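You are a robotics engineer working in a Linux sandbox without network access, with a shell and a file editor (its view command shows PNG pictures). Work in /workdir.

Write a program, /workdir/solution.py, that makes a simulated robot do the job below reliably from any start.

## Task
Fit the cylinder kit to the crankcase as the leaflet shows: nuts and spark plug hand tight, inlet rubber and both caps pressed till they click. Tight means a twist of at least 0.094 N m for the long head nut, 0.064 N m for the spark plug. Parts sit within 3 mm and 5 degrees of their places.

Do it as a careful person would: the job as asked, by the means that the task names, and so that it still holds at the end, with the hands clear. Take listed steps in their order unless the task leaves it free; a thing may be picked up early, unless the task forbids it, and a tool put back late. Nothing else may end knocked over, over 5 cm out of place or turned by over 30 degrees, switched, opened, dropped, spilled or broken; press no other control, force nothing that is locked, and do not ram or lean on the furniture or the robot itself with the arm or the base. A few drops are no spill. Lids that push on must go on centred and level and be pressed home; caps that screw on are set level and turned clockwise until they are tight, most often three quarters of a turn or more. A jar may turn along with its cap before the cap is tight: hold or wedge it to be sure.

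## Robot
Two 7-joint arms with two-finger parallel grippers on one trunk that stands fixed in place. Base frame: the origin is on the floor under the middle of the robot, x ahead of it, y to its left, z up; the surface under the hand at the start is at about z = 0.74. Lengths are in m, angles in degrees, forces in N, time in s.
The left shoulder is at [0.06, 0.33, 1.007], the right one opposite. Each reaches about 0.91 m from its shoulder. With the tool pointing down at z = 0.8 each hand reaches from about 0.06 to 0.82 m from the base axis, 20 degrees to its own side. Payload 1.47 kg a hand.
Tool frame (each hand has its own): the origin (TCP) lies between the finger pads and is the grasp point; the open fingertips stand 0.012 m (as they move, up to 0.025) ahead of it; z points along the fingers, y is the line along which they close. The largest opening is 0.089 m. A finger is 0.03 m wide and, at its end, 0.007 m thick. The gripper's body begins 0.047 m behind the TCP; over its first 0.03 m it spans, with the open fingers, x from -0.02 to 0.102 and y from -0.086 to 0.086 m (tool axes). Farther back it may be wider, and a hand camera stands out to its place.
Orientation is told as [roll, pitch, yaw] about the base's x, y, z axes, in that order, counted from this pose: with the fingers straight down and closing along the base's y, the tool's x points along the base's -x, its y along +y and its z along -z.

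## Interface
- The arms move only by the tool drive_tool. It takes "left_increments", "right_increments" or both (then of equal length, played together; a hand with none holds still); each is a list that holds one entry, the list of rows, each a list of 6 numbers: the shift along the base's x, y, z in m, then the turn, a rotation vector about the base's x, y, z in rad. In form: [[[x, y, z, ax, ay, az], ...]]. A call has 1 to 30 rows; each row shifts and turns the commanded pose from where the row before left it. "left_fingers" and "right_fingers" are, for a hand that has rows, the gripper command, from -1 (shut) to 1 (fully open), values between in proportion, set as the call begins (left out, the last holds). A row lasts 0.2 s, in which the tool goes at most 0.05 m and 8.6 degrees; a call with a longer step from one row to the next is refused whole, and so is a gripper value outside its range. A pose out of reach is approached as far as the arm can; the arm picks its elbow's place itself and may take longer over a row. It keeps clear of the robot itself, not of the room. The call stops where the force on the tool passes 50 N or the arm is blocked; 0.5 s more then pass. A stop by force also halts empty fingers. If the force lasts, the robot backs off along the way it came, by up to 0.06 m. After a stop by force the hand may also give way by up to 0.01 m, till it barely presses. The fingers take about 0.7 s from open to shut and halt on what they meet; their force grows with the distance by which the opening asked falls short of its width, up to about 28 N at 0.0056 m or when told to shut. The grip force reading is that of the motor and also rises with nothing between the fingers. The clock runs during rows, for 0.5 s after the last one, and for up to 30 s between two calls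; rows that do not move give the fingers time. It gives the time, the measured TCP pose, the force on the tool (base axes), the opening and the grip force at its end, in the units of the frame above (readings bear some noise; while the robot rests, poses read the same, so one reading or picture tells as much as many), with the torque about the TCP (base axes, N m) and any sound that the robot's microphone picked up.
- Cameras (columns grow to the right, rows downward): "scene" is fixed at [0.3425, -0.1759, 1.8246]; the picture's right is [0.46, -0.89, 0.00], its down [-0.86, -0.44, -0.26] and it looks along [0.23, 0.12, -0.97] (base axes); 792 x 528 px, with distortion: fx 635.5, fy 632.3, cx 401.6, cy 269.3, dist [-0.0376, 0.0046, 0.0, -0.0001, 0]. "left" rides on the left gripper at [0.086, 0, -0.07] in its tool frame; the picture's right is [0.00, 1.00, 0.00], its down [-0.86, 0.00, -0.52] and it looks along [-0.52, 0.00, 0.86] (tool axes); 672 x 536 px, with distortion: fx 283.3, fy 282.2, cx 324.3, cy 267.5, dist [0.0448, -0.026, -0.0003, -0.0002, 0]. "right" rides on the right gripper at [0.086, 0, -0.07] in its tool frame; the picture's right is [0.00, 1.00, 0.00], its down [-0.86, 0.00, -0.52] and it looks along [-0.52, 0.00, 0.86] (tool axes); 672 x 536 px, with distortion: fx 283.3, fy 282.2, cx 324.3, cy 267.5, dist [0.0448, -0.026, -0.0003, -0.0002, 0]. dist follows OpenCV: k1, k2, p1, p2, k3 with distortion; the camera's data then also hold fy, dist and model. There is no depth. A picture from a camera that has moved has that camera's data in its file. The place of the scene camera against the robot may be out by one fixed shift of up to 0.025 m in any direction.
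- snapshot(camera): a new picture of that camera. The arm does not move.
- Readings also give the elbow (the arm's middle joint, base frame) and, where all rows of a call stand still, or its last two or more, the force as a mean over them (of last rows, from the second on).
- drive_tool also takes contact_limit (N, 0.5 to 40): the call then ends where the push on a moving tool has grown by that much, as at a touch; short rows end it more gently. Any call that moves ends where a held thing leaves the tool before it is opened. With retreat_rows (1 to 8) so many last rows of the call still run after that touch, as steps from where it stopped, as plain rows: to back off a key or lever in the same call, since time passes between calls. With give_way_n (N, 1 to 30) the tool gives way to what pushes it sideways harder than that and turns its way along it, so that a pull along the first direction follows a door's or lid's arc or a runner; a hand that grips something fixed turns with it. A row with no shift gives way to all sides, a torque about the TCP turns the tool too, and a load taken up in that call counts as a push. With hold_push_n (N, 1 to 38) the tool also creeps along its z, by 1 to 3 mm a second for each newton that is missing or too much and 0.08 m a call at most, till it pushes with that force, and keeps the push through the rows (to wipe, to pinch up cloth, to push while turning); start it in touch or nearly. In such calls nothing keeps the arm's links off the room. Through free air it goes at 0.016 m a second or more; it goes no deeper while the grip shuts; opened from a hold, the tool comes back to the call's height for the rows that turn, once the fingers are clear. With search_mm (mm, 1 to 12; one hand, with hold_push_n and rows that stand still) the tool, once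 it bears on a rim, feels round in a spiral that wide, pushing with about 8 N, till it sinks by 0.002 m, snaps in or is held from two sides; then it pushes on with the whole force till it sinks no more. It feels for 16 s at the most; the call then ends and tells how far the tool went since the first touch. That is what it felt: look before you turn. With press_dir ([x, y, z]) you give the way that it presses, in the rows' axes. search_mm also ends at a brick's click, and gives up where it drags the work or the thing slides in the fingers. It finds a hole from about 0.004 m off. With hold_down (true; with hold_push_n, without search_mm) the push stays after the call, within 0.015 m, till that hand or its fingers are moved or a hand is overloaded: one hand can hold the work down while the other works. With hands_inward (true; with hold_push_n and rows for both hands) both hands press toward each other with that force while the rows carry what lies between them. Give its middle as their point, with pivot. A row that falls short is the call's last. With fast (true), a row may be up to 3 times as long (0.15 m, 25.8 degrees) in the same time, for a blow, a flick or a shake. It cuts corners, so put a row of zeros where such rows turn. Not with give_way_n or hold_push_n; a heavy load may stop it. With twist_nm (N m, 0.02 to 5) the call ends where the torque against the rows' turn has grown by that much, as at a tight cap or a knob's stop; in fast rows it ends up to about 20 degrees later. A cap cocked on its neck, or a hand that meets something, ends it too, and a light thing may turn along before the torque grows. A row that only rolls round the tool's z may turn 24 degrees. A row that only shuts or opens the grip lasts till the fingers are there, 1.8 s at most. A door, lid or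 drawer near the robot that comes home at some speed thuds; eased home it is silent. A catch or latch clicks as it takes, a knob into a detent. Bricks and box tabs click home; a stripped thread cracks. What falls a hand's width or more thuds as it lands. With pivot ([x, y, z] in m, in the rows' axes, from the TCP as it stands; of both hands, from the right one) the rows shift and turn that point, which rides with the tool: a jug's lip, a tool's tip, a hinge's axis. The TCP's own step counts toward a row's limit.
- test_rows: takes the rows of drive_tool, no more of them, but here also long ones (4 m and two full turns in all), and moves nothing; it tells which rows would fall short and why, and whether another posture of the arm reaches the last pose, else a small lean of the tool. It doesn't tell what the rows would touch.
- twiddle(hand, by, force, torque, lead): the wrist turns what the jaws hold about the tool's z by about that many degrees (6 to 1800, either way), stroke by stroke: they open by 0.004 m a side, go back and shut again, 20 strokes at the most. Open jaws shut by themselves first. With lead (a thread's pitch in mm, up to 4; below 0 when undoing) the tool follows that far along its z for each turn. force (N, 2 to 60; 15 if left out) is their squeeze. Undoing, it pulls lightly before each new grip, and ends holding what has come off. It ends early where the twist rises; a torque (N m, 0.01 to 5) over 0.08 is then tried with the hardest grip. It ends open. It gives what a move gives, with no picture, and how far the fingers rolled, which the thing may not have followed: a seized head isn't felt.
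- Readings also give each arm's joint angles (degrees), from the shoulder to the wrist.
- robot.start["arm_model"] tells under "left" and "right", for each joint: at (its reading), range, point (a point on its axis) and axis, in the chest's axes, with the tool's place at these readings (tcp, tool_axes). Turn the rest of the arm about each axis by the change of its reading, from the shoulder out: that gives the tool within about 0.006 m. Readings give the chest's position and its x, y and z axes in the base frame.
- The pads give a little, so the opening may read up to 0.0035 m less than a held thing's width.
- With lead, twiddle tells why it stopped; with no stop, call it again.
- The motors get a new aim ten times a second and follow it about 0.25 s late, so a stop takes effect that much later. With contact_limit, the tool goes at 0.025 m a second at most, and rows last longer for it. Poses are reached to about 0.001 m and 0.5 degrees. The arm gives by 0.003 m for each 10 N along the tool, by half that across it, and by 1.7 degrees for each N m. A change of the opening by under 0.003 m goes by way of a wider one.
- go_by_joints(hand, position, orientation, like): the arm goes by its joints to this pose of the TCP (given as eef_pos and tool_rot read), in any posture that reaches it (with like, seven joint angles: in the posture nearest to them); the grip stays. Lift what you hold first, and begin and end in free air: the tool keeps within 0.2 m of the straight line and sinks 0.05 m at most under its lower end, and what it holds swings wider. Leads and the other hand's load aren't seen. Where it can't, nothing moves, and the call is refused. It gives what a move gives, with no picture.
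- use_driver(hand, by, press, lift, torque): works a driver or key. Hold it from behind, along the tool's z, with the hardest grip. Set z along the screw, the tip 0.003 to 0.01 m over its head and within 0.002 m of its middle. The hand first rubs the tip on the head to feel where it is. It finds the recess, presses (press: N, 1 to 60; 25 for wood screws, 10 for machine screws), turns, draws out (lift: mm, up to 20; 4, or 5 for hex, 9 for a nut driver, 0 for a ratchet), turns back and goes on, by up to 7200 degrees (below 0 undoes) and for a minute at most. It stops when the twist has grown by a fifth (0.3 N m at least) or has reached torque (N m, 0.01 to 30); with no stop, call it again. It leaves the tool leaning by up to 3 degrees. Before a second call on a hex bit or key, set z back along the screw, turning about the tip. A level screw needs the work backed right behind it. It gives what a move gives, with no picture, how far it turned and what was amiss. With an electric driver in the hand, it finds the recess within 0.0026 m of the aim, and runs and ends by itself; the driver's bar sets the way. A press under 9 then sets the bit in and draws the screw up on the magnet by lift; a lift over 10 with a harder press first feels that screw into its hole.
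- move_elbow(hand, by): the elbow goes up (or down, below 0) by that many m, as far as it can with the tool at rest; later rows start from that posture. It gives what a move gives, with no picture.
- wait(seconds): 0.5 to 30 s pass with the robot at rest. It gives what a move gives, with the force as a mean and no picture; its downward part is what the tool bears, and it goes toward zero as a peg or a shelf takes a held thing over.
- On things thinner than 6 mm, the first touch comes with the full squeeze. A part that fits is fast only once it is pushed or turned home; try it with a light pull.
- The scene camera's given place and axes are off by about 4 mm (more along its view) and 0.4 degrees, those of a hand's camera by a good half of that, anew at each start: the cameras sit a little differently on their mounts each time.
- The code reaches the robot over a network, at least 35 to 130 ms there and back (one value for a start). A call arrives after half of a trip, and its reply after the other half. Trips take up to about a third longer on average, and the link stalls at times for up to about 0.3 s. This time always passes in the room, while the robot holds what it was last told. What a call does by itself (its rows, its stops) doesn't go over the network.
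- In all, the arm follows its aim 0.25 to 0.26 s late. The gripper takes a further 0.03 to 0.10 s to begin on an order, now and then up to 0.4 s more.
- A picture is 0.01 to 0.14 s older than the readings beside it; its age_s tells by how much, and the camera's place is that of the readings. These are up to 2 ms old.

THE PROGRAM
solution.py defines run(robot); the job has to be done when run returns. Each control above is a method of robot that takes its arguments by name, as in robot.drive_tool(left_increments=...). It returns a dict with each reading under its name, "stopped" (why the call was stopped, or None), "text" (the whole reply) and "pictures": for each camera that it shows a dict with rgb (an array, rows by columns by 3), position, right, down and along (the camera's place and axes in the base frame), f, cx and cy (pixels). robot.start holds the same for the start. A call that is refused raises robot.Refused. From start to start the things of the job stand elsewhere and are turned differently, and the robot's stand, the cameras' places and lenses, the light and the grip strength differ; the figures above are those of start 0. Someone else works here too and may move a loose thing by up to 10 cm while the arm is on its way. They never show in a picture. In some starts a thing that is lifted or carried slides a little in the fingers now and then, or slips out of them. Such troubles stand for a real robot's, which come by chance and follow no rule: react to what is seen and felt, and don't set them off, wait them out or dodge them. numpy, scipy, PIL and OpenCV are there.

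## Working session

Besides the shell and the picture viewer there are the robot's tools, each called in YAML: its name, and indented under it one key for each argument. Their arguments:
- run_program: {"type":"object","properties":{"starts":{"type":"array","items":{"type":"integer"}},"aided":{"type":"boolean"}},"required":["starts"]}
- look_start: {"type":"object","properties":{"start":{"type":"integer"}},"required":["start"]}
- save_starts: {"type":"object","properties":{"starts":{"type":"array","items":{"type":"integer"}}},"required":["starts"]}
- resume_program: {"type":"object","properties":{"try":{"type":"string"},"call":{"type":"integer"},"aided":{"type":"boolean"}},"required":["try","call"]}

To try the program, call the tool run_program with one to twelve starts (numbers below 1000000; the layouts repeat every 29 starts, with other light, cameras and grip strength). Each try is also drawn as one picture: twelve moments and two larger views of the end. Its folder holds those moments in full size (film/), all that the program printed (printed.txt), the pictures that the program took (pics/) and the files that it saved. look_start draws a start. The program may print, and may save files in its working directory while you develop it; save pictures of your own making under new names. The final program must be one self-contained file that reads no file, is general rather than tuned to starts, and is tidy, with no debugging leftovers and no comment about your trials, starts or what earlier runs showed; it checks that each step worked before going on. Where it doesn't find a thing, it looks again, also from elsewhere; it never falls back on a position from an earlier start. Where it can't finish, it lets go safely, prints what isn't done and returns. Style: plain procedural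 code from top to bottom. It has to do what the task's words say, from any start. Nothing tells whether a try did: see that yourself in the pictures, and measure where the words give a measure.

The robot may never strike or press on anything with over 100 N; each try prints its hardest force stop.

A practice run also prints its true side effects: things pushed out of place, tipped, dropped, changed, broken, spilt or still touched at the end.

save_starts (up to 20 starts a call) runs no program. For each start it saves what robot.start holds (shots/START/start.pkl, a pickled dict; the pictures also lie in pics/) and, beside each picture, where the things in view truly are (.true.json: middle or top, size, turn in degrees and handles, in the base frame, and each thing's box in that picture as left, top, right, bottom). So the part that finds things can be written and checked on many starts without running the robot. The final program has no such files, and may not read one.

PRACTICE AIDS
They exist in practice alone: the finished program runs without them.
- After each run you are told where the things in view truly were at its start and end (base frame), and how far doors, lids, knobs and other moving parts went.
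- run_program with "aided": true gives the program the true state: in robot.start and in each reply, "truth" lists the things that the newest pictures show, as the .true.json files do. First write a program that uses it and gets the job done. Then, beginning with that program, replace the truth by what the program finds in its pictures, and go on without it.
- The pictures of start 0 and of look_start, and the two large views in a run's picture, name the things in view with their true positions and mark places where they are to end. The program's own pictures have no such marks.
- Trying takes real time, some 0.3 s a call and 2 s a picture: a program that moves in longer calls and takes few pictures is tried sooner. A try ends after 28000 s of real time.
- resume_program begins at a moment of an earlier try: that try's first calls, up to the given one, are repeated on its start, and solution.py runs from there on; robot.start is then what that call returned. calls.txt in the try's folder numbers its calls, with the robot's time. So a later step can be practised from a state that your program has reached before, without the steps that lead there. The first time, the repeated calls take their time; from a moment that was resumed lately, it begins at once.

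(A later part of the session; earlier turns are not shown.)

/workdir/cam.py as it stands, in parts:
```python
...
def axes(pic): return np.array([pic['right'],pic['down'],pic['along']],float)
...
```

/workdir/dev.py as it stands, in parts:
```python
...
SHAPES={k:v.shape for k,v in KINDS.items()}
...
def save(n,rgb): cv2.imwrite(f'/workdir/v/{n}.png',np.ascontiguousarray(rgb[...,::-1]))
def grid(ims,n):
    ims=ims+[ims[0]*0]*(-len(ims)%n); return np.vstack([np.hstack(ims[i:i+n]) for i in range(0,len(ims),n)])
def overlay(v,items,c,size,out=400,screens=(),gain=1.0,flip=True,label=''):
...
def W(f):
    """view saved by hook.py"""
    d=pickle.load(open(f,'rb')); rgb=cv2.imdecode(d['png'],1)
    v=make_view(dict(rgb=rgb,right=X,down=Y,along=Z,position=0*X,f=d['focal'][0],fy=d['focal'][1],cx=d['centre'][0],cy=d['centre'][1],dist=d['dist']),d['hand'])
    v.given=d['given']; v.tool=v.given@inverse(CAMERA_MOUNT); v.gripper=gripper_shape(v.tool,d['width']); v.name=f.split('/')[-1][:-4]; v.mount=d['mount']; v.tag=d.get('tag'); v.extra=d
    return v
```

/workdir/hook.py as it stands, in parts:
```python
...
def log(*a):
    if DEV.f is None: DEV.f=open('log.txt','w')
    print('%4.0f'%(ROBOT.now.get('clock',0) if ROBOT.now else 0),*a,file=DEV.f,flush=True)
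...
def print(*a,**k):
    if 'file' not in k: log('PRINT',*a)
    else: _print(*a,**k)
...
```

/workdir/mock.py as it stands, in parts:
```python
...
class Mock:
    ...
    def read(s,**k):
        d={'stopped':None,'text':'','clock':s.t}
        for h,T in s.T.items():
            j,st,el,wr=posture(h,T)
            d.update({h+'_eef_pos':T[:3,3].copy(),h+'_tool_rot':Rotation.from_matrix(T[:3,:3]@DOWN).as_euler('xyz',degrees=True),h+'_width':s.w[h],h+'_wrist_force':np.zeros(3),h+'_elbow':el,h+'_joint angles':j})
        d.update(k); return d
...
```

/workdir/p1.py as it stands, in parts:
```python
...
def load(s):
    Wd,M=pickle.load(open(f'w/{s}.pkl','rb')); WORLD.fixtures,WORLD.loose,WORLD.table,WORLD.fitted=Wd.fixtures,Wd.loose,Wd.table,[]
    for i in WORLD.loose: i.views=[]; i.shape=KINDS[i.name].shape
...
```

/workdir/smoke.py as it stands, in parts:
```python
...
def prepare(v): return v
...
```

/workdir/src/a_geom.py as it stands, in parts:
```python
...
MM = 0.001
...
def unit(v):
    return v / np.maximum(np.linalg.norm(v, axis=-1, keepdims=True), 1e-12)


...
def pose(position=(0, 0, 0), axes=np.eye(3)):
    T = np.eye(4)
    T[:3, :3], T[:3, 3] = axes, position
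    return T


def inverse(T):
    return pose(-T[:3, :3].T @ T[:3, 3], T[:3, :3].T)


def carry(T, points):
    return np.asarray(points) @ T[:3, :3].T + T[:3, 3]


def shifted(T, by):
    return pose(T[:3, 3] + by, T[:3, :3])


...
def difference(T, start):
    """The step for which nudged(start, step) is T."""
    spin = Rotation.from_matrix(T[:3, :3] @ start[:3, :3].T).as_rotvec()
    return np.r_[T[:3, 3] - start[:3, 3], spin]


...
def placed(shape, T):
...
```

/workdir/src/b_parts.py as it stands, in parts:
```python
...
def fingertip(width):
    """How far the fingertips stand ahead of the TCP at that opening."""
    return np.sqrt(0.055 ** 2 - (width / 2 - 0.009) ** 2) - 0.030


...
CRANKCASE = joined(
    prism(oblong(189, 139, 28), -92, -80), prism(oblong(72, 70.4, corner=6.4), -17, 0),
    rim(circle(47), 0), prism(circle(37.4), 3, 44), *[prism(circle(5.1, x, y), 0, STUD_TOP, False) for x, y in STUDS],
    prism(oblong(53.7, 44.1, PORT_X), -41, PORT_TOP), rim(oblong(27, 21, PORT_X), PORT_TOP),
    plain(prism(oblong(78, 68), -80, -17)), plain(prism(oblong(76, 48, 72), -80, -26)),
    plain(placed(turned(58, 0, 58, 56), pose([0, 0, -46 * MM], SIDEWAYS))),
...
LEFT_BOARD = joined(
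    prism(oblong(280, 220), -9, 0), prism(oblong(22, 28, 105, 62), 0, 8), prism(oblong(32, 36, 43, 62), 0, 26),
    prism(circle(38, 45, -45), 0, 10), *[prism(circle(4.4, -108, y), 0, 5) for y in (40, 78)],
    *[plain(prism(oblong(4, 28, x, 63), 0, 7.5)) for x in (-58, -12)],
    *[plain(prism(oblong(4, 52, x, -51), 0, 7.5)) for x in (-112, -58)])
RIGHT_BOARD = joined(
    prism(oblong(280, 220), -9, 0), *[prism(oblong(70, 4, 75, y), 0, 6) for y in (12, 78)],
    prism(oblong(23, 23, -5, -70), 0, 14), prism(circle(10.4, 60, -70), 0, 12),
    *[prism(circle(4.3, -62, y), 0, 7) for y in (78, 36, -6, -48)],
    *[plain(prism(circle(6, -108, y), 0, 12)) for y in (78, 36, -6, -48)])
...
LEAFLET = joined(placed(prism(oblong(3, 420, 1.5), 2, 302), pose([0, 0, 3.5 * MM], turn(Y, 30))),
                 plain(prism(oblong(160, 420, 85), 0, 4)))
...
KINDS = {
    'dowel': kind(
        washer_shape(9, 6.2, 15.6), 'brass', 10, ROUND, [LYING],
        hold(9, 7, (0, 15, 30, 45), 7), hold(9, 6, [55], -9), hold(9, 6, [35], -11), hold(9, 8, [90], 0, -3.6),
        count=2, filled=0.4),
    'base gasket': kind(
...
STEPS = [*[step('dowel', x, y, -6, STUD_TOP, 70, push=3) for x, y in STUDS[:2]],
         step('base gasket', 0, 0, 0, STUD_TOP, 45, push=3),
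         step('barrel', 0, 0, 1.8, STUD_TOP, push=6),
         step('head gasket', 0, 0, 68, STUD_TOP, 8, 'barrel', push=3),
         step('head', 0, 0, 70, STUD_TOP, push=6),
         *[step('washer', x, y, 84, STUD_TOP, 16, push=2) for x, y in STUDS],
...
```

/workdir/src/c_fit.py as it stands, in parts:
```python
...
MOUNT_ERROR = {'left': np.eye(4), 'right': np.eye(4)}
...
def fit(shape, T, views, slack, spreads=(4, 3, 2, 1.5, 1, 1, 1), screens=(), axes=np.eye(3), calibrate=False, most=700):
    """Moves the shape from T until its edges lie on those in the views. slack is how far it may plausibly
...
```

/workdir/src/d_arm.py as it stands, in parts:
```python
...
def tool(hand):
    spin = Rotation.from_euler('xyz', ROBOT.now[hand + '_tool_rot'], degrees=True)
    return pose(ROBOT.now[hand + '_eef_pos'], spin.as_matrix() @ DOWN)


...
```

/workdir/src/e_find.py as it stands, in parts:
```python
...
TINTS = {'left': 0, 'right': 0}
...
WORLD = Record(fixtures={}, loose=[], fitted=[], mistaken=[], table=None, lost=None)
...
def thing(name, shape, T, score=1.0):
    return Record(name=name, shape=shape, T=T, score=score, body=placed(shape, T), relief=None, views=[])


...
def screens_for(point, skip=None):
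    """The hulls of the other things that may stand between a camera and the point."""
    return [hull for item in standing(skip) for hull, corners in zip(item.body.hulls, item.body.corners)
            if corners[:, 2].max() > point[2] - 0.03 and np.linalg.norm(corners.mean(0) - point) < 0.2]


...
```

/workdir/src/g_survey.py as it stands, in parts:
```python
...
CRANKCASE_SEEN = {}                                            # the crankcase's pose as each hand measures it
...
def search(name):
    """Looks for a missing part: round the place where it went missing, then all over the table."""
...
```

View /workdir/runs/024_start38/film.png

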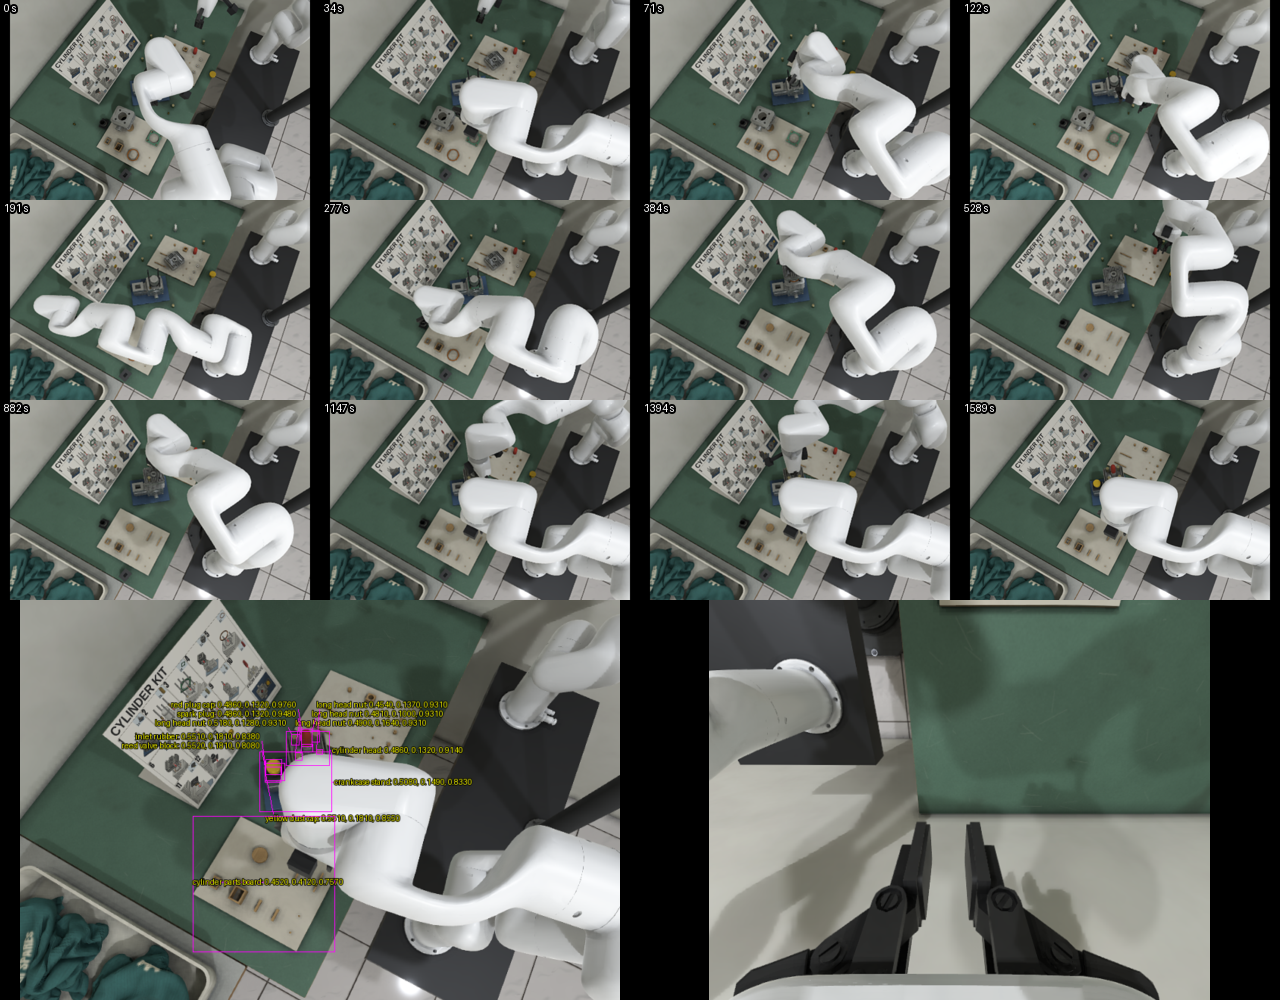

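```bash
cd /workdir && cat > lg.py <<'EOF'
# compact view of run logs: python3 lg.py RUN [start...] ; shows only steps with something unusual unless -a
import sys,glob,re,os
args=[a for a in sys.argv[1:] if a[0]!='-']; run=args[0]
for d in sorted(glob.glob(f'runs/{run}_start*'),key=lambda d:int(d.split('start')[1])):
    s=d.split('start')[1]
    if args[1:] and s not in args[1:]: continue
    L=open(d+'/log.txt').read().split('\n'); blocks=[[]]
    for l in L:
        if ' == ' in l: blocks.append([])
        if l: blocks[-1].append(l)
    print(f'##### {s} (layout {int(s)%29}) steps {len(blocks)-1}', '' if len(blocks)<2 else blocks[-1][-1][:5])
    for b in blocks:
        t='\n'.join(b)
        if b is blocks[0]:
            if 'missing []' not in t or len(b)>1 or '-a' in sys.argv: print(t[:700])
        elif '-a' in sys.argv or re.search(r'PRINT|NOT FAST|travel|search|LOST|! \w+ \[\]',t) or ('NOT SEATED' in b[-1]) or t.count(' plan ')>2 or ('-s' in sys.argv and 'STAGE' in t):
            print('\n'.join(l[:170] for l in (b if len(b)<=40 else b[:30]+['...']+b[-6:])))
EOF
python3 lg.py 024 40 41 | grep -v "seat guide"; ls -l --time-style=+%H:%M:%S runs/024_start38/state*.pk | awk '{print $6}' | tr '\n' ' '; grep -E "NOT|PRINT|feel|hold|STAGE" runs/024_start31/log.txt | cut -c1-120 | tail -42
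```

```text
##### 40 (layout 11) steps 8  498 
  87 == 0 dowel call 59
 138   look r #18 was 0.52 now 0.57 [442.4  40.4 739.7] y-1 t0.0 moved [ 0.2 -0.2  0.1] 
 138   plan r hold 0 cost 1.7 tilt 0>0 rise 24
 153   take #19 still 0.61 w 9.0 shift [-0.1 -0.1 -0.1] off [-0.4  0.2  0. ]
 160   load #20 slid [-0.5  0.  -0.1 -1.8] w 9.0
 167    lower 8  [ 0.1  0.2 94.4] F [-0.8  0.4  0.7]
 172    lower 51  [ 0.2  0.1 44.1] F [ 0.4 -0.5  0.3]
 173    lower 20 STOP [ 0.5 -0.3 40.9] F [ 0.   0.2 -0.3]
 176   sight #21 n1 0.24 [ 0.  -0.1 12.5] tilt 0.8 NOT SEATED
 176   sight #21 n1 0.24 [ 0.  -0.1 12.5] tilt 0.8 NOT SEATED
 176 == 1 dowel call 93
 189   look l #23 was 0.49 now 0.64 [800.2 314.8 738.4] y2 t0.0 moved [ 0.6 -1.9 -1. ] 
 189   plan l hold 3 cost 2.8 tilt 15>15 rise 40
 204   take #24 still 0.48 w 8.4 shift [-0.9  1.5  1.9] off [0.9 0.1 0.4]
 209   load #25 slid [-0.4  0.  -0.3 -1.4] w 8.4
 214    lower 7 STOP [-0.2 -0.5 99.3] F [-0.9  0.3  1.2]
 223    feel [-0.4  0.1 38.4] F [0.  0.2 1. ] it sank and bears again, or is held from two sides; the comm
 226   sight #26 n1 0.28 [-0.  -0.2  5.2] tilt 1.5 NOT SEATED
 226   sight #26 n1 0.28 [-0.  -0.2  5.2] tilt 1.5 NOT SEATED
 318 == 4 head gasket call 177
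 326   look l #38 was 0.72 now 0.73 [506.9 321.6 756.2] y-3 t0.0 moved [-0.1 -0.3 -0.3] 
 326   plan l hold 0 cost 0.1 tilt 0>0 rise 3
 338   take #39 still 0.67 w 54.7 shift [0.2 0.3 0.7] off [0.2 1.  0.1]
 344   load #40 slid [-0.1  0.  -0.1 -0.2] w 54.7
 351    lower 8  [ 0.3 -0.  21.3] F [ 1.2  0.8 -0.9]
 355    lower 18  [0.9 1.2 3. ] F [0.  1.  0.5]
 358   sight #41 n1 0.59 [0.5 0.2 0.5] tilt 5.2 NOT SEATED
 358   sight #41 n1 0.59 [0.5 0.2 0.5] tilt 5.2 NOT SEATED
 419 == 6 washer call 233
 435   look l #48 was 0.52 now 0.80 [ 444.9 -159.9  757.8] y0 t0.0 moved [0.8 0.2 1. ] 
 435   plan l hold 0 cost 2.3 tilt 30>30 rise 8
 449   take #49 still 0.46 w 14.9 shift [-0.1  0.  -0.2] off [ 1.1  0.6 -0.1]
 462   load #50 slid [-0.2 -0.  -0.1 -1. ] w 14.9
 468    lower 4  [ 0.7 -0.1  8. ] F [ 0.4 -0.6 -0.3]
 471   sight #51 n1 0.10 [0.1 0.  1.6] tilt 0.1 NOT SEATED
 471   sight #51 n1 0.10 [0.1 0.  1.6] tilt 0.1 NOT SEATED
 471 == 7 washer call 267
 483    travel left [ 433. -286.  856.] miss [ -22.4  -24.  -125.6    7.9   -2.9  -23.2] elbow off 6 [ 59.  47.   3.  49. -16.  76. -92.] [ 60.  47.   0.  49. -13.  76. -
 483 PRINT the left hand did not get where it should; trying again
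 485    travel left [ 433. -286.  856.] miss [ -22.4  -24.  -125.6    7.9   -2.9  -23.2] elbow off 6 [ 59.  47.   3.  49. -16.  76. -92.] [ 60.  47.   0.  49. -13.  76. -
 485 PRINT the left hand did not get where it should; trying again
 486    travel left [ 433. -286.  856.] miss [ -22.4  -24.  -125.6    7.9   -2.9  -23.2] elbow off 6 [ 59.  47.   3.  49. -16.  76. -92.] [ 60.  47.   0.  49. -13.  76. -
 486 PRINT the left hand did not get where it should; trying again
 488    travel left [ 433. -286.  856.] miss [ -22.4  -24.  -125.6    7.9   -2.9  -23.2] elbow off 6 [ 59.  47.   3.  49. -16.  76. -92.] [ 60.  47.   0.  49. -13.  76. -
 488 PRINT the left hand did not get where it should; trying again
 490    travel left [ 433. -286.  856.] miss [ -22.4  -24.  -125.6    7.9   -2.9  -23.2] elbow off 6 [ 59.  47.   3.  49. -16.  76. -92.] [ 60.  47.   0.  49. -13.  76. -
 490 PRINT the left hand did not get where it should; trying again
 491    travel left [ 433. -286.  856.] miss [ -22.4  -24.  -125.6    7.9   -2.9  -23.2] elbow off 6 [ 59.  47.   3.  49. -16.  76. -92.] [ 60.  47.   0.  49. -13.  76. -
 491 PRINT the left hand did not get where it should; trying again
 493    travel left [ 433. -286.  856.] miss [ -22.4  -24.  -125.6    7.9   -2.9  -23.2] elbow off 6 [ 59.  47.   3.  49. -16.  76. -92.] [ 60.  47.   0.  49. -13.  76. -
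 493 PRINT the left hand did not get where it should; trying again
 494    travel left [ 433. -286.  856.] miss [ -22.4  -24.  -125.6    7.9   -2.9  -23.2] elbow off 6 [ 59.  47.   3.  49. -16.  76. -92.] [ 60.  47.   0.  49. -13.  76. -
 494 PRINT the left hand did not get where it should; trying again
 496    travel left [ 433. -286.  856.] miss [ -22.4  -24.  -125.6    7.9   -2.9  -23.2] elbow off 6 [ 59.  47.   3.  49. -16.  76. -92.] [ 60.  47.   0.  49. -13.  76. -
 496 PRINT the left hand did not get where it should; trying again
 498    travel left [ 433. -286.  856.] miss [ -22.4  -24.  -125.6    7.9   -2.9  -23.2] elbow off 6 [ 59.  47.   3.  49. -16.  76. -92.] [ 60.  47.   0.  49. -13.  76. -
 498 PRINT the left hand did not get where it should; trying again
 498 PRINT Stopped: the washer could not be fitted. Not fitted: washer, washer, washer, nut, nut, nut, nut, spark plug, plug cap, reed block, inlet rubber, inlet cap
##### 41 (layout 12) steps 3  250 
  85 == 0 dowel call 59
 125   look l #18 was 0.61 now 0.51 [490.7 292.2 750.1] y0 t0.0 moved [ 0.  -0.2  0.7] 
 125   plan l hold 0 cost 1.7 tilt 0>0 rise 24
 139   take #19 still 0.49 w 8.7 shift [-0.4  0.4 -0.8] off [-0.5 -0.4  0.1]
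 144   load #20 slid [-0.6  0.  -1.  -1.9] w 8.7
 150    lower 8  [ 0.5 -0.1 94.1] F [-0.5  0.3 -0.4]
 154    lower 50 STOP [ 0.4 -0.  64.8] F [-0.9  0.7 -0.6]
 157   sight #21 n1 0.22 [-0.  -0.1  9.3] tilt 0.8 NOT SEATED
 157   sight #21 n1 0.22 [-0.  -0.1  9.3] tilt 0.8 NOT SEATED
 157 == 1 dowel call 89
 168   look l #23 was 0.35 now 0.63 [436.9 407.2 740.5] y1 t0.0 moved [-0.2 -0.2  0.6] 
 168   plan l hold 0 cost 1.7 tilt 0>0 rise 24
 179   take #24 still 0.62 w 8.5 shift [-0.1  0.1 -0.5] off [-1.   0.3 -0. ]
 185   load #25 slid [-0.1 -0.  -0.4 -0.3] w 8.5
 192    lower 8  [-0.1  0.  93.4] F [ 0.2 -0.8 -0.4]
 194    lower 50 STOP [-0.3  0.5 74.6] F [ 1.1  0.4 -0.6]
 217    feel [-1.   1.2 21.8] F [2.2 2.6 6.3] 
 221   sight #26 n1 0.00 [0. 0. 0.] tilt 0.0 NOT SEATED
 221   sight #26 n1 0.00 [0. 0. 0.] tilt 0.0 NOT SEATED
 221 == 2 base gasket call 119
 226   look l #28 was 0.50 now 0.65 [534.4 242.6 757. ] y-1 t0.0 moved [-0.1 -0.1 -0.5] 
 226   plan l hold 0 cost 1.8 tilt 0>0 rise 32
 238   take #29 still 0.56 w 60.7 shift [-0.  -0.2  0.3] off [-0.7  0.3  0. ]
 242   load #30 slid [-0.  -0.  -0.  -0.5] w 60.7
 248    lower 8  [ 0.   0.1 87.3] F [0.2 0.1 0.2]
 250    ! drive_tool [] stopped in row 5 (left hand): the held thing left the tool; the commanded pose is now the measured one
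 250 PRINT the part slipped from the fingers; trying again
13:25:03 13:26:24 13:27:27 13:28:12 13:29:35 13:30:28 13:31:24 13:31:58 13:32:44 13:33:16 13:33:52 13:40:45 13:47:10 13:51:44 13:57:23 14:02:22 14:03:22 14:04:20 14:05:00  127   plan l hold 1 cost 1.7 tilt 0>0 rise 24
 171    feel [-0.3  0.2 22.8] F [-3.1  1.7  1.3] 
 188   plan l hold 2 cost 5.1 tilt 15>15 rise 30
 235   sight #26 n1 0.00 [0. 0. 0.] tilt 0.1 NOT SEATED
 235   sight #26 n1 0.00 [0. 0. 0.] tilt 0.1 NOT SEATED
 245   plan l hold 0 cost 1.2 tilt 0>0 rise 32
 291   plan l hold 0 cost 0.6 tilt 0>0 rise 0
 340   plan l hold 0 cost 0.1 tilt 0>0 rise 3
 383   plan r hold 0 cost 0.8 tilt 9>0 rise 0
 434   plan l hold 0 cost 3.3 tilt 30>30 rise 9
 466   sight #51 n1 0.00 [0. 0. 0.] tilt 0.1 NOT SEATED
 466   sight #51 n1 0.00 [0. 0. 0.] tilt 0.1 NOT SEATED
 477   plan l hold 0 cost 2.3 tilt 30>30 rise 8
 511   sight #56 n1 0.12 [-0.1 -0.   1.7] tilt 0.2 NOT SEATED
 511   sight #56 n1 0.12 [-0.1 -0.   1.7] tilt 0.2 NOT SEATED
 521   plan l hold 0 cost 3.3 tilt 30>30 rise 9
 548   sight #61 n1 0.00 [0. 0. 0.] tilt 0.1 NOT SEATED
 548   sight #61 n1 0.00 [0. 0. 0.] tilt 0.1 NOT SEATED
 558   plan l hold 0 cost 3.3 tilt 30>30 rise 9
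 584   sight #66 n1 0.00 [0. 0. 0.] tilt 0.1 NOT SEATED
 584   sight #66 n1 0.00 [0. 0. 0.] tilt 0.1 NOT SEATED
 594   plan l hold 0 cost 0.0 tilt 0>0 rise 0
 775   plan r hold 0 cost 0.0 tilt 0>0 rise 0
 933   sight #78 n1 0.30 [ 0.1 -0.1  1.8] tilt 0.4 NOT SEATED
 958   plan l hold 0 cost 0.0 tilt 0>0 rise 0
1130   plan l hold 0 cost 0.0 tilt 0>0 rise 0
1154 PRINT the nut does not go in; trying again
1182   plan r hold 0 cost 0.6 tilt 0>0 rise 0
1365   plan r hold 1 cost 0.0 tilt 0>0 rise 0
1510   plan r hold 10 cost 3.6 tilt 1>90 rise 0
1565   plan l hold 2 cost 2.0 tilt 15>15 rise 3
1599    feel [-0.8 -0.6  2.5] F [ 1.6 -0.8 -0.7] it sank and bears again, or is held from two sides; the comm
1612   plan l hold 12 cost 0.8 tilt 15>15 rise 0
1644    feel [ 0.1  0.9 -0.1] F [-0.4  1.  -0.9] it sank and bears again, or is held from two sides; the comm
1655   plan l hold 0 cost 1.2 tilt 0>0 rise 0
1683    feel [ 0.6 -0.1  1.5] F [-0.4  0.2  1.7] it sank and bears again, or is held from two sides; the comm
```

```bash
cd /workdir && cat >> dev.py <<'EOF'
SHAPES.update({'crankcase':CRANKCASE,'left board':LEFT_BOARD,'right board':RIGHT_BOARD,'leaflet':LEAFLET})
def full(b):
    t=thing(b.name,SHAPES[b.name],b.T,b.score); t.on_crankcase=b.on_crankcase; return t
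def setstate(s):
    WORLD.fixtures={k:full(v) for k,v in s['fixtures'].items()}; WORLD.loose=list(map(full,s['loose'])); WORLD.fitted=list(map(full,s['fitted'])); WORLD.table=s['table']
    MOUNT_ERROR.update(s['mount']); CRANKCASE_SEEN.update(s['seen']); TINTS.update(s.get('tints',{}))
def P(run,start,n,state=True):
    """prepared view n of a run; sets WORLD as it was then"""
    d=f'/workdir/runs/{run:03d}_start{start}'; v=W(f'{d}/{n:03d}.pkl')
    if state:
        setstate(v.extra['state']); TINTS.update(pickle.load(open(d+'/state00.pk','rb'))['tints'])
    return prepare(v)
EOF
cat > t1.py <<'EOF'
from dev import *
ims=[]
for s,n,k in [(38,21,0),(38,26,1),(40,21,0),(40,26,1),(41,21,0),(38,51,6),(38,56,7),(38,66,9),(38,70,7),(38,91,8)]:
    v=P(24,s,n); st=STEPS[k]; T=CRANKCASE_SEEN[v.hand]@st.seat
    ims.append(overlay(v,[],carry(T,[0,0,.006]),0.06,300,label=' s%d'%s))
save('a',grid(ims,5))
for s in range(29):
    import json; t=[x for x in json.load(open(f'shots/{s}/pics/000_scene.true.json'))['things'] if 'crank' in x['name']]; print(s,t[0]['centre'][:2] if t else None,round(t[0]['yaw']) if t else '',end='; ')
EOF
python3 t1.py
```

```text
0 [0.493, 0.044] -175; 1 [0.574, 0.007] -83; 2 [0.471, 0.125] -102; 3 [0.56, -0.023] -1; 4 [0.521, 0.064] -129; 5 [0.633, 0.097] -86; 6 [0.41, 0.08] -85; 7 [0.648, 0.097] -78; 8 [0.505, 0.005] 174; 9 [0.508, 0.149] 37; 10 [0.43, 0.122] 2; 11 [0.563, 0.012] -90; 12 [0.532, 0.004] -167; 13 [0.566, 0.051] -87; 14 [0.515, -0.009] -16; 15 [0.615, -0.034] 128; 16 [0.404, 0.022] -85; 17 [0.559, 0.026] -175; 18 [0.463, -0.044] -86; 19 [0.658, 0.012] -67; 20 [0.498, -0.004] -85; 21 [0.561, 0.102] 39; 22 [0.489, 0.121] 105; 23 [0.657, 0.17] -94; 24 [0.536, 0.034] -85; 25 [0.486, 0.142] -179; 26 [0.349, 0.019] 74; 27 [0.583, 0.098] 25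; 28 [0.426, 0.024] 180; 
```

View /workdir/v/a.png

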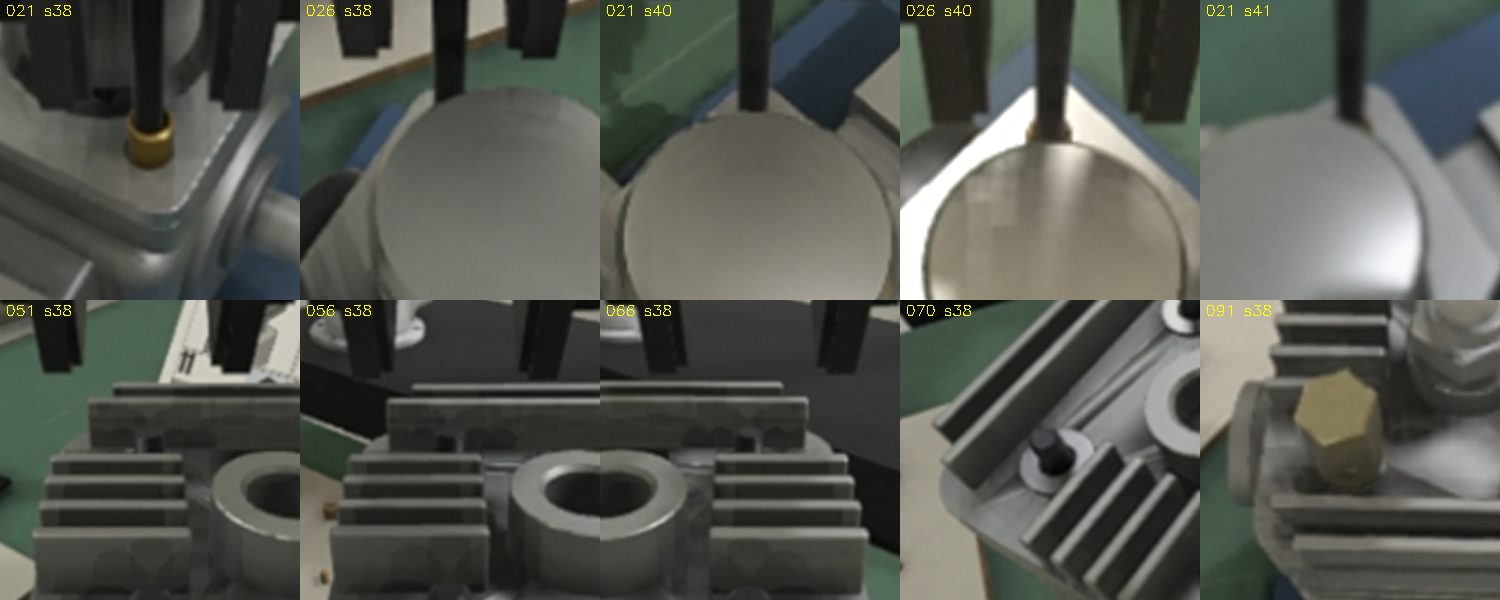

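```bash
cd /workdir && sed -n '/== 11 nut/,/== 14/p' runs/024_start31/log.txt | grep -v "seat guide" | cut -c1-150; sed -n '/== 15/,$p' runs/024_start31/log.txt | grep -E "load|lower|feel|heard|sight"| cut -c1-110
cat > t2.py <<'EOF'
from dev import *
def loads(run,s):
    for f in sorted(glob.glob(f'runs/{run:03d}_start{s}/[0-9]*.pkl')):
        d=pickle.load(open(f,'rb'))
        if d['load']: yield int(f[-7:-4]),d['load']
def hyp(v,name,LT,hold,shift=0*Z):
    H=shifted(v.tool@LT,shift); pads=shifted(v.tool@pose([0,0,fingertip(hold.width)-5*MM]),shift); own=inverse(pads)@H
    shape,across=placed(KINDS[name].shape,own),unit(np.cross(pads[:3,1],Z)); axes=np.c_[across,pads[:3,1],np.cross(across,pads[:3,1])]; sc=screens_for(H[:3,3])
    h0=fit(shape,pads,[v],(.15,.15,.15,.1,.1,.1),(1.5,1,1),sc,axes)
    fs=[fit(shape,shifted(pads,-k*MM*Z),[v],(0.4,.15,2,.2,3,.2),(2,1.5,1,1,1),sc,axes) for k in (0,2.5,5,7.5)]
    h1=max(fs,key=lambda f:f.evidence); d=difference(h1.T,pads)
    return h0,h1,np.r_[axes.T@d[:3]*1000,axes.T@d[3:]*57.3][[0,2,4]]
if __name__=='__main__':
  np.set_printoptions(precision=1)
  rows=[]
  for s in sys.argv[2:]:
    for n,(name,LT,hold) in loads(int(sys.argv[1]),s):
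        v=P(int(sys.argv[1]),s,n); o='%-12s %s#%d'%(name,s,n)
        for sh in (0,2,5):
            h0,h1,d=hyp(v,name,LT,hold,sh*MM*Z); o+=' | e %3.0f %3.0f %s'%(h0.evidence,h1.evidence,d)
        rows.append(o)
  print('\n'.join(sorted(rows)))
EOF
export OMP_NUM_THREADS=1 OPENBLAS_NUM_THREADS=1; python3 t2.py 24 38 31 40 41
```

```text
 765 == 11 nut call 389
 775   look r #75 was 0.41 now 0.45 [ 522.5 -173.1  749.6] y13 t0.0 moved [ 0.1 -0.6  0.5] 
 775   plan r hold 0 cost 0.0 tilt 0>0 rise 0
 787   take #76 still 0.29 w 13.1 shift [0.1 0.1 0.5] off [ 0.7  0.  -0.2]
 792   load #77 slid [-0.8  0.   1.5 -1.6] w 13.1
 798    lower 5 STOP [ 0.  -0.1  5.5] F [-0.5 -0.4  0.8]
 866    twiddle 1240.0 8  z 128.2
 930    twiddle 826.0 7 the twist at the wrist rose to the torque asked for z 125.5
 933   sight #78 n1 0.30 [ 0.1 -0.1  1.8] tilt 0.4 NOT SEATED
 944   sight #80 n3 0.50 [ 0.2 -0.1  0.7] tilt 1.3 ok
 944 == 12 nut call 425
 958   look l #82 was 0.50 now 0.48 [662.5 135.1 739.7] y20 t0.0 moved [ 0.1 -0.4 -0.2] 
 958   plan l hold 0 cost 0.0 tilt 0>0 rise 0
 972   take #83 still 0.51 w 13.1 shift [-0.2  0.1 -0.1] off [0.3 0.1 0. ]
 978   load #84 slid [-0.2  0.  -0.6  0.2] w 13.1
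 984    lower 4 STOP [-0.4  0.4  6.3] F [-0.2  0.2 -0.8]
1052    twiddle 1230.0 8  z 126.8
1114    twiddle 852.0 7 the twist at the wrist rose to the torque asked for z 125.1
1117   sight #85 n1 0.28 [-0.2 -0.1  1.4] tilt 1.0 ok
1125   sight #87 n3 0.34 [-0.1  0.2  0.8] tilt 0.5 ok
1125 == 13 nut call 464
1130   look l #89 was 0.47 now 0.40 [504.8 -33.8 749.1] y-13 t0.0 moved [-0.2  0.3  0.9] 
1130   plan l hold 0 cost 0.0 tilt 0>0 rise 0
1142   take #90 still 0.40 w 13.4 shift [ 0.  -0.1 -0.1] off [ 0.5 -0.4 -0. ]
1148   load #91 slid [ 0.1 -0.  -0.7  0.7] w 13.4
1154    lower 5 STOP [ 0. -0.  7.] F [ 1.2 -0.2  0.3]
1154 PRINT the nut does not go in; trying again
1160   load #92 slid [ 1.5 -0.   2.6  3.9] w 13.0
1167    lower 8 STOP [   1.5 -204.1 -167.6] F [-0.5  0.1  1.2]
1182   look r #94 was 1.00 now 0.55 [505.9 -33.5 748.8] y49 t0.0 moved [ 0.2  0.2 -0.8] 
1182   plan r hold 0 cost 0.6 tilt 0>0 rise 0
1196   take #95 still 0.40 w 13.4 shift [0.2 0.2 0.3] off [0.3 0.4 0.1]
1203   load #96 slid [-0.5  0.   0.1 -1.1] w 13.4
1210    lower 5 STOP [-0.3 -0.1  5.9] F [ 0.1 -0.2  1. ]
1269    twiddle 1070.0 7  z 126.8
1345    twiddle 1021.0 8 the twist at the wrist rose to the torque asked for z 123.0
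1348   sight #97 n1 0.36 [-0.   0.  -0.4] tilt 2.2 ok
1357   sight #99 n3 0.40 [-0.  -0.1  0.6] tilt 1.4 ok
1357 == 14 spark plug call 533
1531   load #108 slid [ 0.2  0.  -0.2 -0.5] w 20.4
1538    lower 8  [-0.5 -0.1 23.5] F [-0.4 -0.8 -0.3]
1539    lower 3  [-0.6 -0.1 20.4] F [-0.2  0.5 -0.6]
1544    lower 22  [-0.3  0.2  0.6] F [1.2 1.  3.7]
1546    ! drive_tool ['heard: snap'] 
1546    lower 6  [-0.3  0.6 -0.2] F [-0.5 -0.4 10.8]
1550   sight #109 n1 0.71 [-0.   0.  -0.4] tilt 0.3 ok
1586   load #113 slid [-0.5  0.  -0.6  0.4] w 38.1
1592    lower 9 STOP [-0.3  1.  24.9] F [-0.2  0.1  0.6]
1599    feel [-0.8 -0.6  2.5] F [ 1.6 -0.8 -0.7] it sank and bears again, or is held from two sides; the comm
1602   sight #114 n1 0.50 [-0.4  0.4 -0.1] tilt 0.9 ok
1634   load #118 slid [-0.4  0.1  0.3 -0.4] w 28.8
1640    lower 9 STOP [ 1.5 -0.7  4.7] F [-0.4 -0.1  0.1]
1644    ! drive_tool ['heard: snap'] stopped in row 3 (left hand): it sank and bears again, or is held from tw
1644    feel [ 0.1  0.9 -0.1] F [-0.4  1.  -0.9] it sank and bears again, or is held from two sides; the comm
1645    lower 2  [ 0.1  0.9 -0.1] F [-1.5 -0.3  4. ]
1649   sight #119 n1 0.46 [ 0.1  0.5 -0.1] tilt 0.3 ok
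1672   load #123 slid [-0.4 -0.   0.9 -1.9] w 34.8
1679    lower 8  [-0.2 -0.5  3.3] F [ 0.7 -0.7  0.7]
1681    lower 5 STOP [ 0.3 -0.4  1.8] F [-2.   0.6  1.7]
1683    ! drive_tool ['heard: snap, pop'] stopped in row 3 (left hand): it sank and bears again, or is held fr
1683    feel [ 0.6 -0.1  1.5] F [-0.4  0.2  1.7] it sank and bears again, or is held from two sides; the comm
1685    lower 3  [ 0.7 -0.5 -0. ] F [-0.6  0.6  4.6]
1688   sight #124 n1 0.62 [ 0.4 -0.7  0.6] tilt 0.6 ok
barrel       31#35 | e 132 139 [-0.2  0.4  0. ] | e   8 139 [-0.2 -1.6  0. ] | e -17 139 [-0.2 -4.6  0. ]
barrel       38#35 | e 162 164 [-0.   0.1 -0.1] | e  11 164 [-0.  -1.9 -0.1] | e -17 164 [-0.  -4.9 -0.1]
barrel       40#35 | e 150 152 [-0.1  0.  -0.2] | e  12 152 [-0.1 -2.  -0.2] | e -14 152 [-0.1 -5.  -0.2]
base gasket  31#30 | e  74  75 [ 0.1 -0.  -0.2] | e -13  74 [ 0.  -1.9 -0.1] | e -53  75 [ 0.1 -5.  -0.2]
base gasket  38#30 | e 102 110 [0.1 0.4 0.2] | e  50 113 [ 0.1 -1.5  0.3] | e -51 113 [ 0.1 -4.5  0.3]
base gasket  40#30 | e 110 111 [0.1 0.1 0.1] | e   7 110 [ 0.1 -1.9  0.1] | e -47 111 [ 0.1 -4.9  0.1]
base gasket  41#30 | e  99 100 [-0.   0.  -0.5] | e  14 102 [-0.  -1.8 -0.2] | e -42 102 [-0.  -4.8 -0.1]
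dowel        31#20 | e  11  11 [ 0.  -0.1 -0.5] | e  -5  11 [ 0.  -2.2 -0.5] | e  -5  11 [ 0.  -5.1 -0.5]
dowel        31#25 | e   9  14 [ 0.1  0.7 -0.7] | e  -1  14 [ 0.  -1.2 -1.1] | e  -5  14 [ 0.1 -4.3 -0.7]
dowel        38#20 | e   9  10 [ 0.   0.1 -0.8] | e  -4  10 [ 0. -2. -1.] | e  -4  10 [ 0.  -4.9 -0.8]
dowel        38#25 | e   5   7 [ 0.1  0.4 -1.9] | e   3   8 [-0.  -0.8  0.3] | e  -5   7 [-0.1 -3.8  0.3]
dowel        40#20 | e   7   9 [ 0.1  0.3 -1.5] | e   3   8 [ 0.1 -1.8 -1.4] | e  -5   9 [ 0.1 -4.7 -1.5]
dowel        40#25 | e   9  10 [ 0.   0.2 -1.2] | e   5  10 [ 0.1 -2.4 -1.8] | e  -6  10 [-0.1 -3.9 -0.7]
dowel        41#20 | e   1   7 [ 0.1  1.3 -1.5] | e   4   7 [ 0.  -0.4 -1. ] | e  -7   7 [-0.  -3.4 -0.9]
dowel        41#25 | e   4   4 [ 0.   0.5 -0.2] | e  -1   3 [ 0.1 -1.7 -0.2] | e  -4   4 [ 0.  -4.5 -0.2]
head         31#45 | e 257 261 [-0.4  0.1 -0.3] | e 120 261 [-0.4 -1.8 -0.3] | e  38 261 [-0.4 -4.9 -0.3]
head         38#45 | e 233 235 [-0.2  0.4 -0.3] | e 143 236 [-0.2 -1.6 -0.3] | e  28 235 [-0.2 -4.6 -0.3]
head         40#45 | e 213 235 [-0.4  0.7 -0.1] | e 168 235 [-0.4 -1.3 -0.1] | e  38 236 [-0.4 -4.3 -0.1]
head gasket  31#40 | e  65 102 [ 0.3  1.1 -0.3] | e  92 102 [ 0.3 -0.9 -0.2] | e -14 102 [ 0.3 -3.9 -0.3]
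head gasket  38#40 | e  61 116 [-0.1  1.6  0.1] | e 114 116 [-0.1 -0.3  0.2] | e -12 116 [-0.1 -3.3  0.2]
head gasket  40#40 | e  93  97 [ 0.1  0.2 -0.2] | e  55  98 [ 0.1 -1.8 -0.1] | e -12  97 [ 0.1 -4.8 -0.2]
inlet cap    31#123 | e  23  26 [-0.1 -0.5 -0.8] | e   0  27 [ 0.1 -2.8 -1.6] | e  -8  26 [-0.1 -5.5 -0.8]
inlet cap    38#110 | e  29  37 [ 0.1 -0.6 -2.8] | e   7  34 [-0.1 -2.2 -1.5] | e  -5  37 [ 0.1 -5.6 -2.8]
inlet rubber 31#118 | e  56  59 [ 0.2 -0.1 -0.4] | e -14  59 [ 0.2 -2.1 -0.3] | e -30  59 [ 0.2 -5.1 -0.4]
inlet rubber 38#105 | e  60  70 [ 0.7  0.  -0.5] | e   4  70 [ 0.7 -2.  -0.4] | e -26  70 [ 0.7 -5.  -0.5]
nut          31#70 | e   5  12 [0.1 0.8 1.1] | e   4  12 [-0. -1.  1.] | e  -7  12 [-0.1 -3.9  1. ]
nut          31#77 | e  13  18 [ 0.1 -1.3 -1.5] | e  -3  18 [ 0.1 -3.3 -1.5] | e  -5  18 [ 0.1 -6.3 -1.5]
nut          31#84 | e   5  10 [0.1 0.8 0.1] | e   4   9 [ 0.  -1.   0.1] | e  -9  10 [ 0.1 -4.2  0.1]
nut          31#91 | e   6  10 [0.  0.8 0.6] | e   2  10 [ 0.1 -1.2  0.7] | e -10  10 [ 0.  -4.2  0.6]
nut          31#92 | e  -9  15 [-0.  -3.6  1. ] | e  -9  15 [ 0.  -5.7  1. ] | e  -6  15 [ 0.  -8.1  3.7]
nut          31#96 | e  11  12 [ 0.1 -0.  -1. ] | e  11  17 [-0.1 -0.9  0.9] | e  -3  18 [-0.1 -3.8  0.9]
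nut          38#70 | e   5   9 [0.  0.5 0.6] | e  -1   9 [-0.1 -1.2  0.4] | e  -9   9 [ 0.  -4.5  0.6]
nut          38#75 | e   4  17 [ 0.  -3.  -1.8] | e  -7  17 [ 0.1 -5.  -1.8] | e  -4  17 [ 0.  -8.  -1.8]
nut          38#80 | e   4  11 [ 0.1  0.3 -2.5] | e  10  11 [-0.  -0.3  0.7] | e  -7  11 [ 0.1 -4.7 -2.5]
nut          38#85 | e   7  12 [0.1 0.7 1.3] | e   4  12 [-0.  -1.1  1.1] | e  -8  12 [-0.1 -4.   1.1]
plug cap     31#108 | e  37  38 [-0.1  0.1 -0.6] | e   5  38 [-0.  -1.8 -0.5] | e   1  38 [-0.1 -4.9 -0.6]
plug cap     38#95 | e  40  40 [ 0.2 -0.1  0.2] | e   7  41 [ 0.2 -2.2  0.2] | e   6  40 [ 0.2 -5.1  0.2]
reed block   31#113 | e  17  37 [0.1 0.9 0.5] | e  20  38 [ 0.2 -1.2  0.5] | e -20  37 [ 0.1 -4.1  0.5]
reed block   38#100 | e  39  40 [0.  0.3 0.3] | e  -8  40 [-0.  -1.7  0.3] | e -18  40 [ 0.  -4.7  0.3]
spark plug   31#103 | e  42  42 [ 0.  -0.1 -0.8] | e  11  41 [ 0.  -2.1 -0.6] | e  -8  42 [ 0.  -5.1 -0.8]
spark plug   38#90 | e  38  38 [-0.   0.3 -0.3] | e  11  37 [-0.  -1.7 -0.2] | e -11  38 [-0.  -4.7 -0.3]
washer       31#50 | e  10  19 [ 0.   0.7 -0.5] | e   4   8 [ 0.  -5.1  2.2] | e   1  19 [ 0.  -4.3 -0.5]
washer       31#55 | e   9  12 [ 0.   0.4 -0.1] | e  -0   8 [-0.  -3.3 -0.4] | e  -6  12 [ 0.  -4.6 -0.1]
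washer       31#60 | e   2  21 [ 0.   0.8 -0.2] | e   4  11 [-0.  -2.9 -0.6] | e   1  21 [ 0.  -4.2 -0.2]
washer       31#65 | e  10  13 [ 0.   0.5 -0.9] | e   1  13 [ 0.  -1.6 -0.8] | e  -8  13 [ 0.  -4.5 -0.9]
washer       38#50 | e  23  24 [-0.   0.1 -0.2] | e   5  24 [ 0.  -1.9 -0.2] | e  -6  24 [-0.  -4.9 -0.2]
washer       38#55 | e  23  25 [ 0.   0.3 -0.1] | e   8  25 [ 0.  -1.7 -0.1] | e  -6  25 [ 0.  -4.7 -0.1]
washer       38#60 | e  25  25 [-0.  -0.1 -0.1] | e   6  25 [-0.  -2.1 -0. ] | e   5  25 [-0.  -5.1 -0.1]
washer       38#65 | e  23  23 [-0.   0.2 -0.5] | e   7  23 [ 0.  -1.8 -0.5] | e  -6  23 [-0.  -4.8 -0.5]
washer       40#50 | e  18  21 [-0.   0.3 -0.8] | e   3  21 [ 0.  -1.7 -0.8] | e  -6  21 [-0.  -4.7 -0.8]
```

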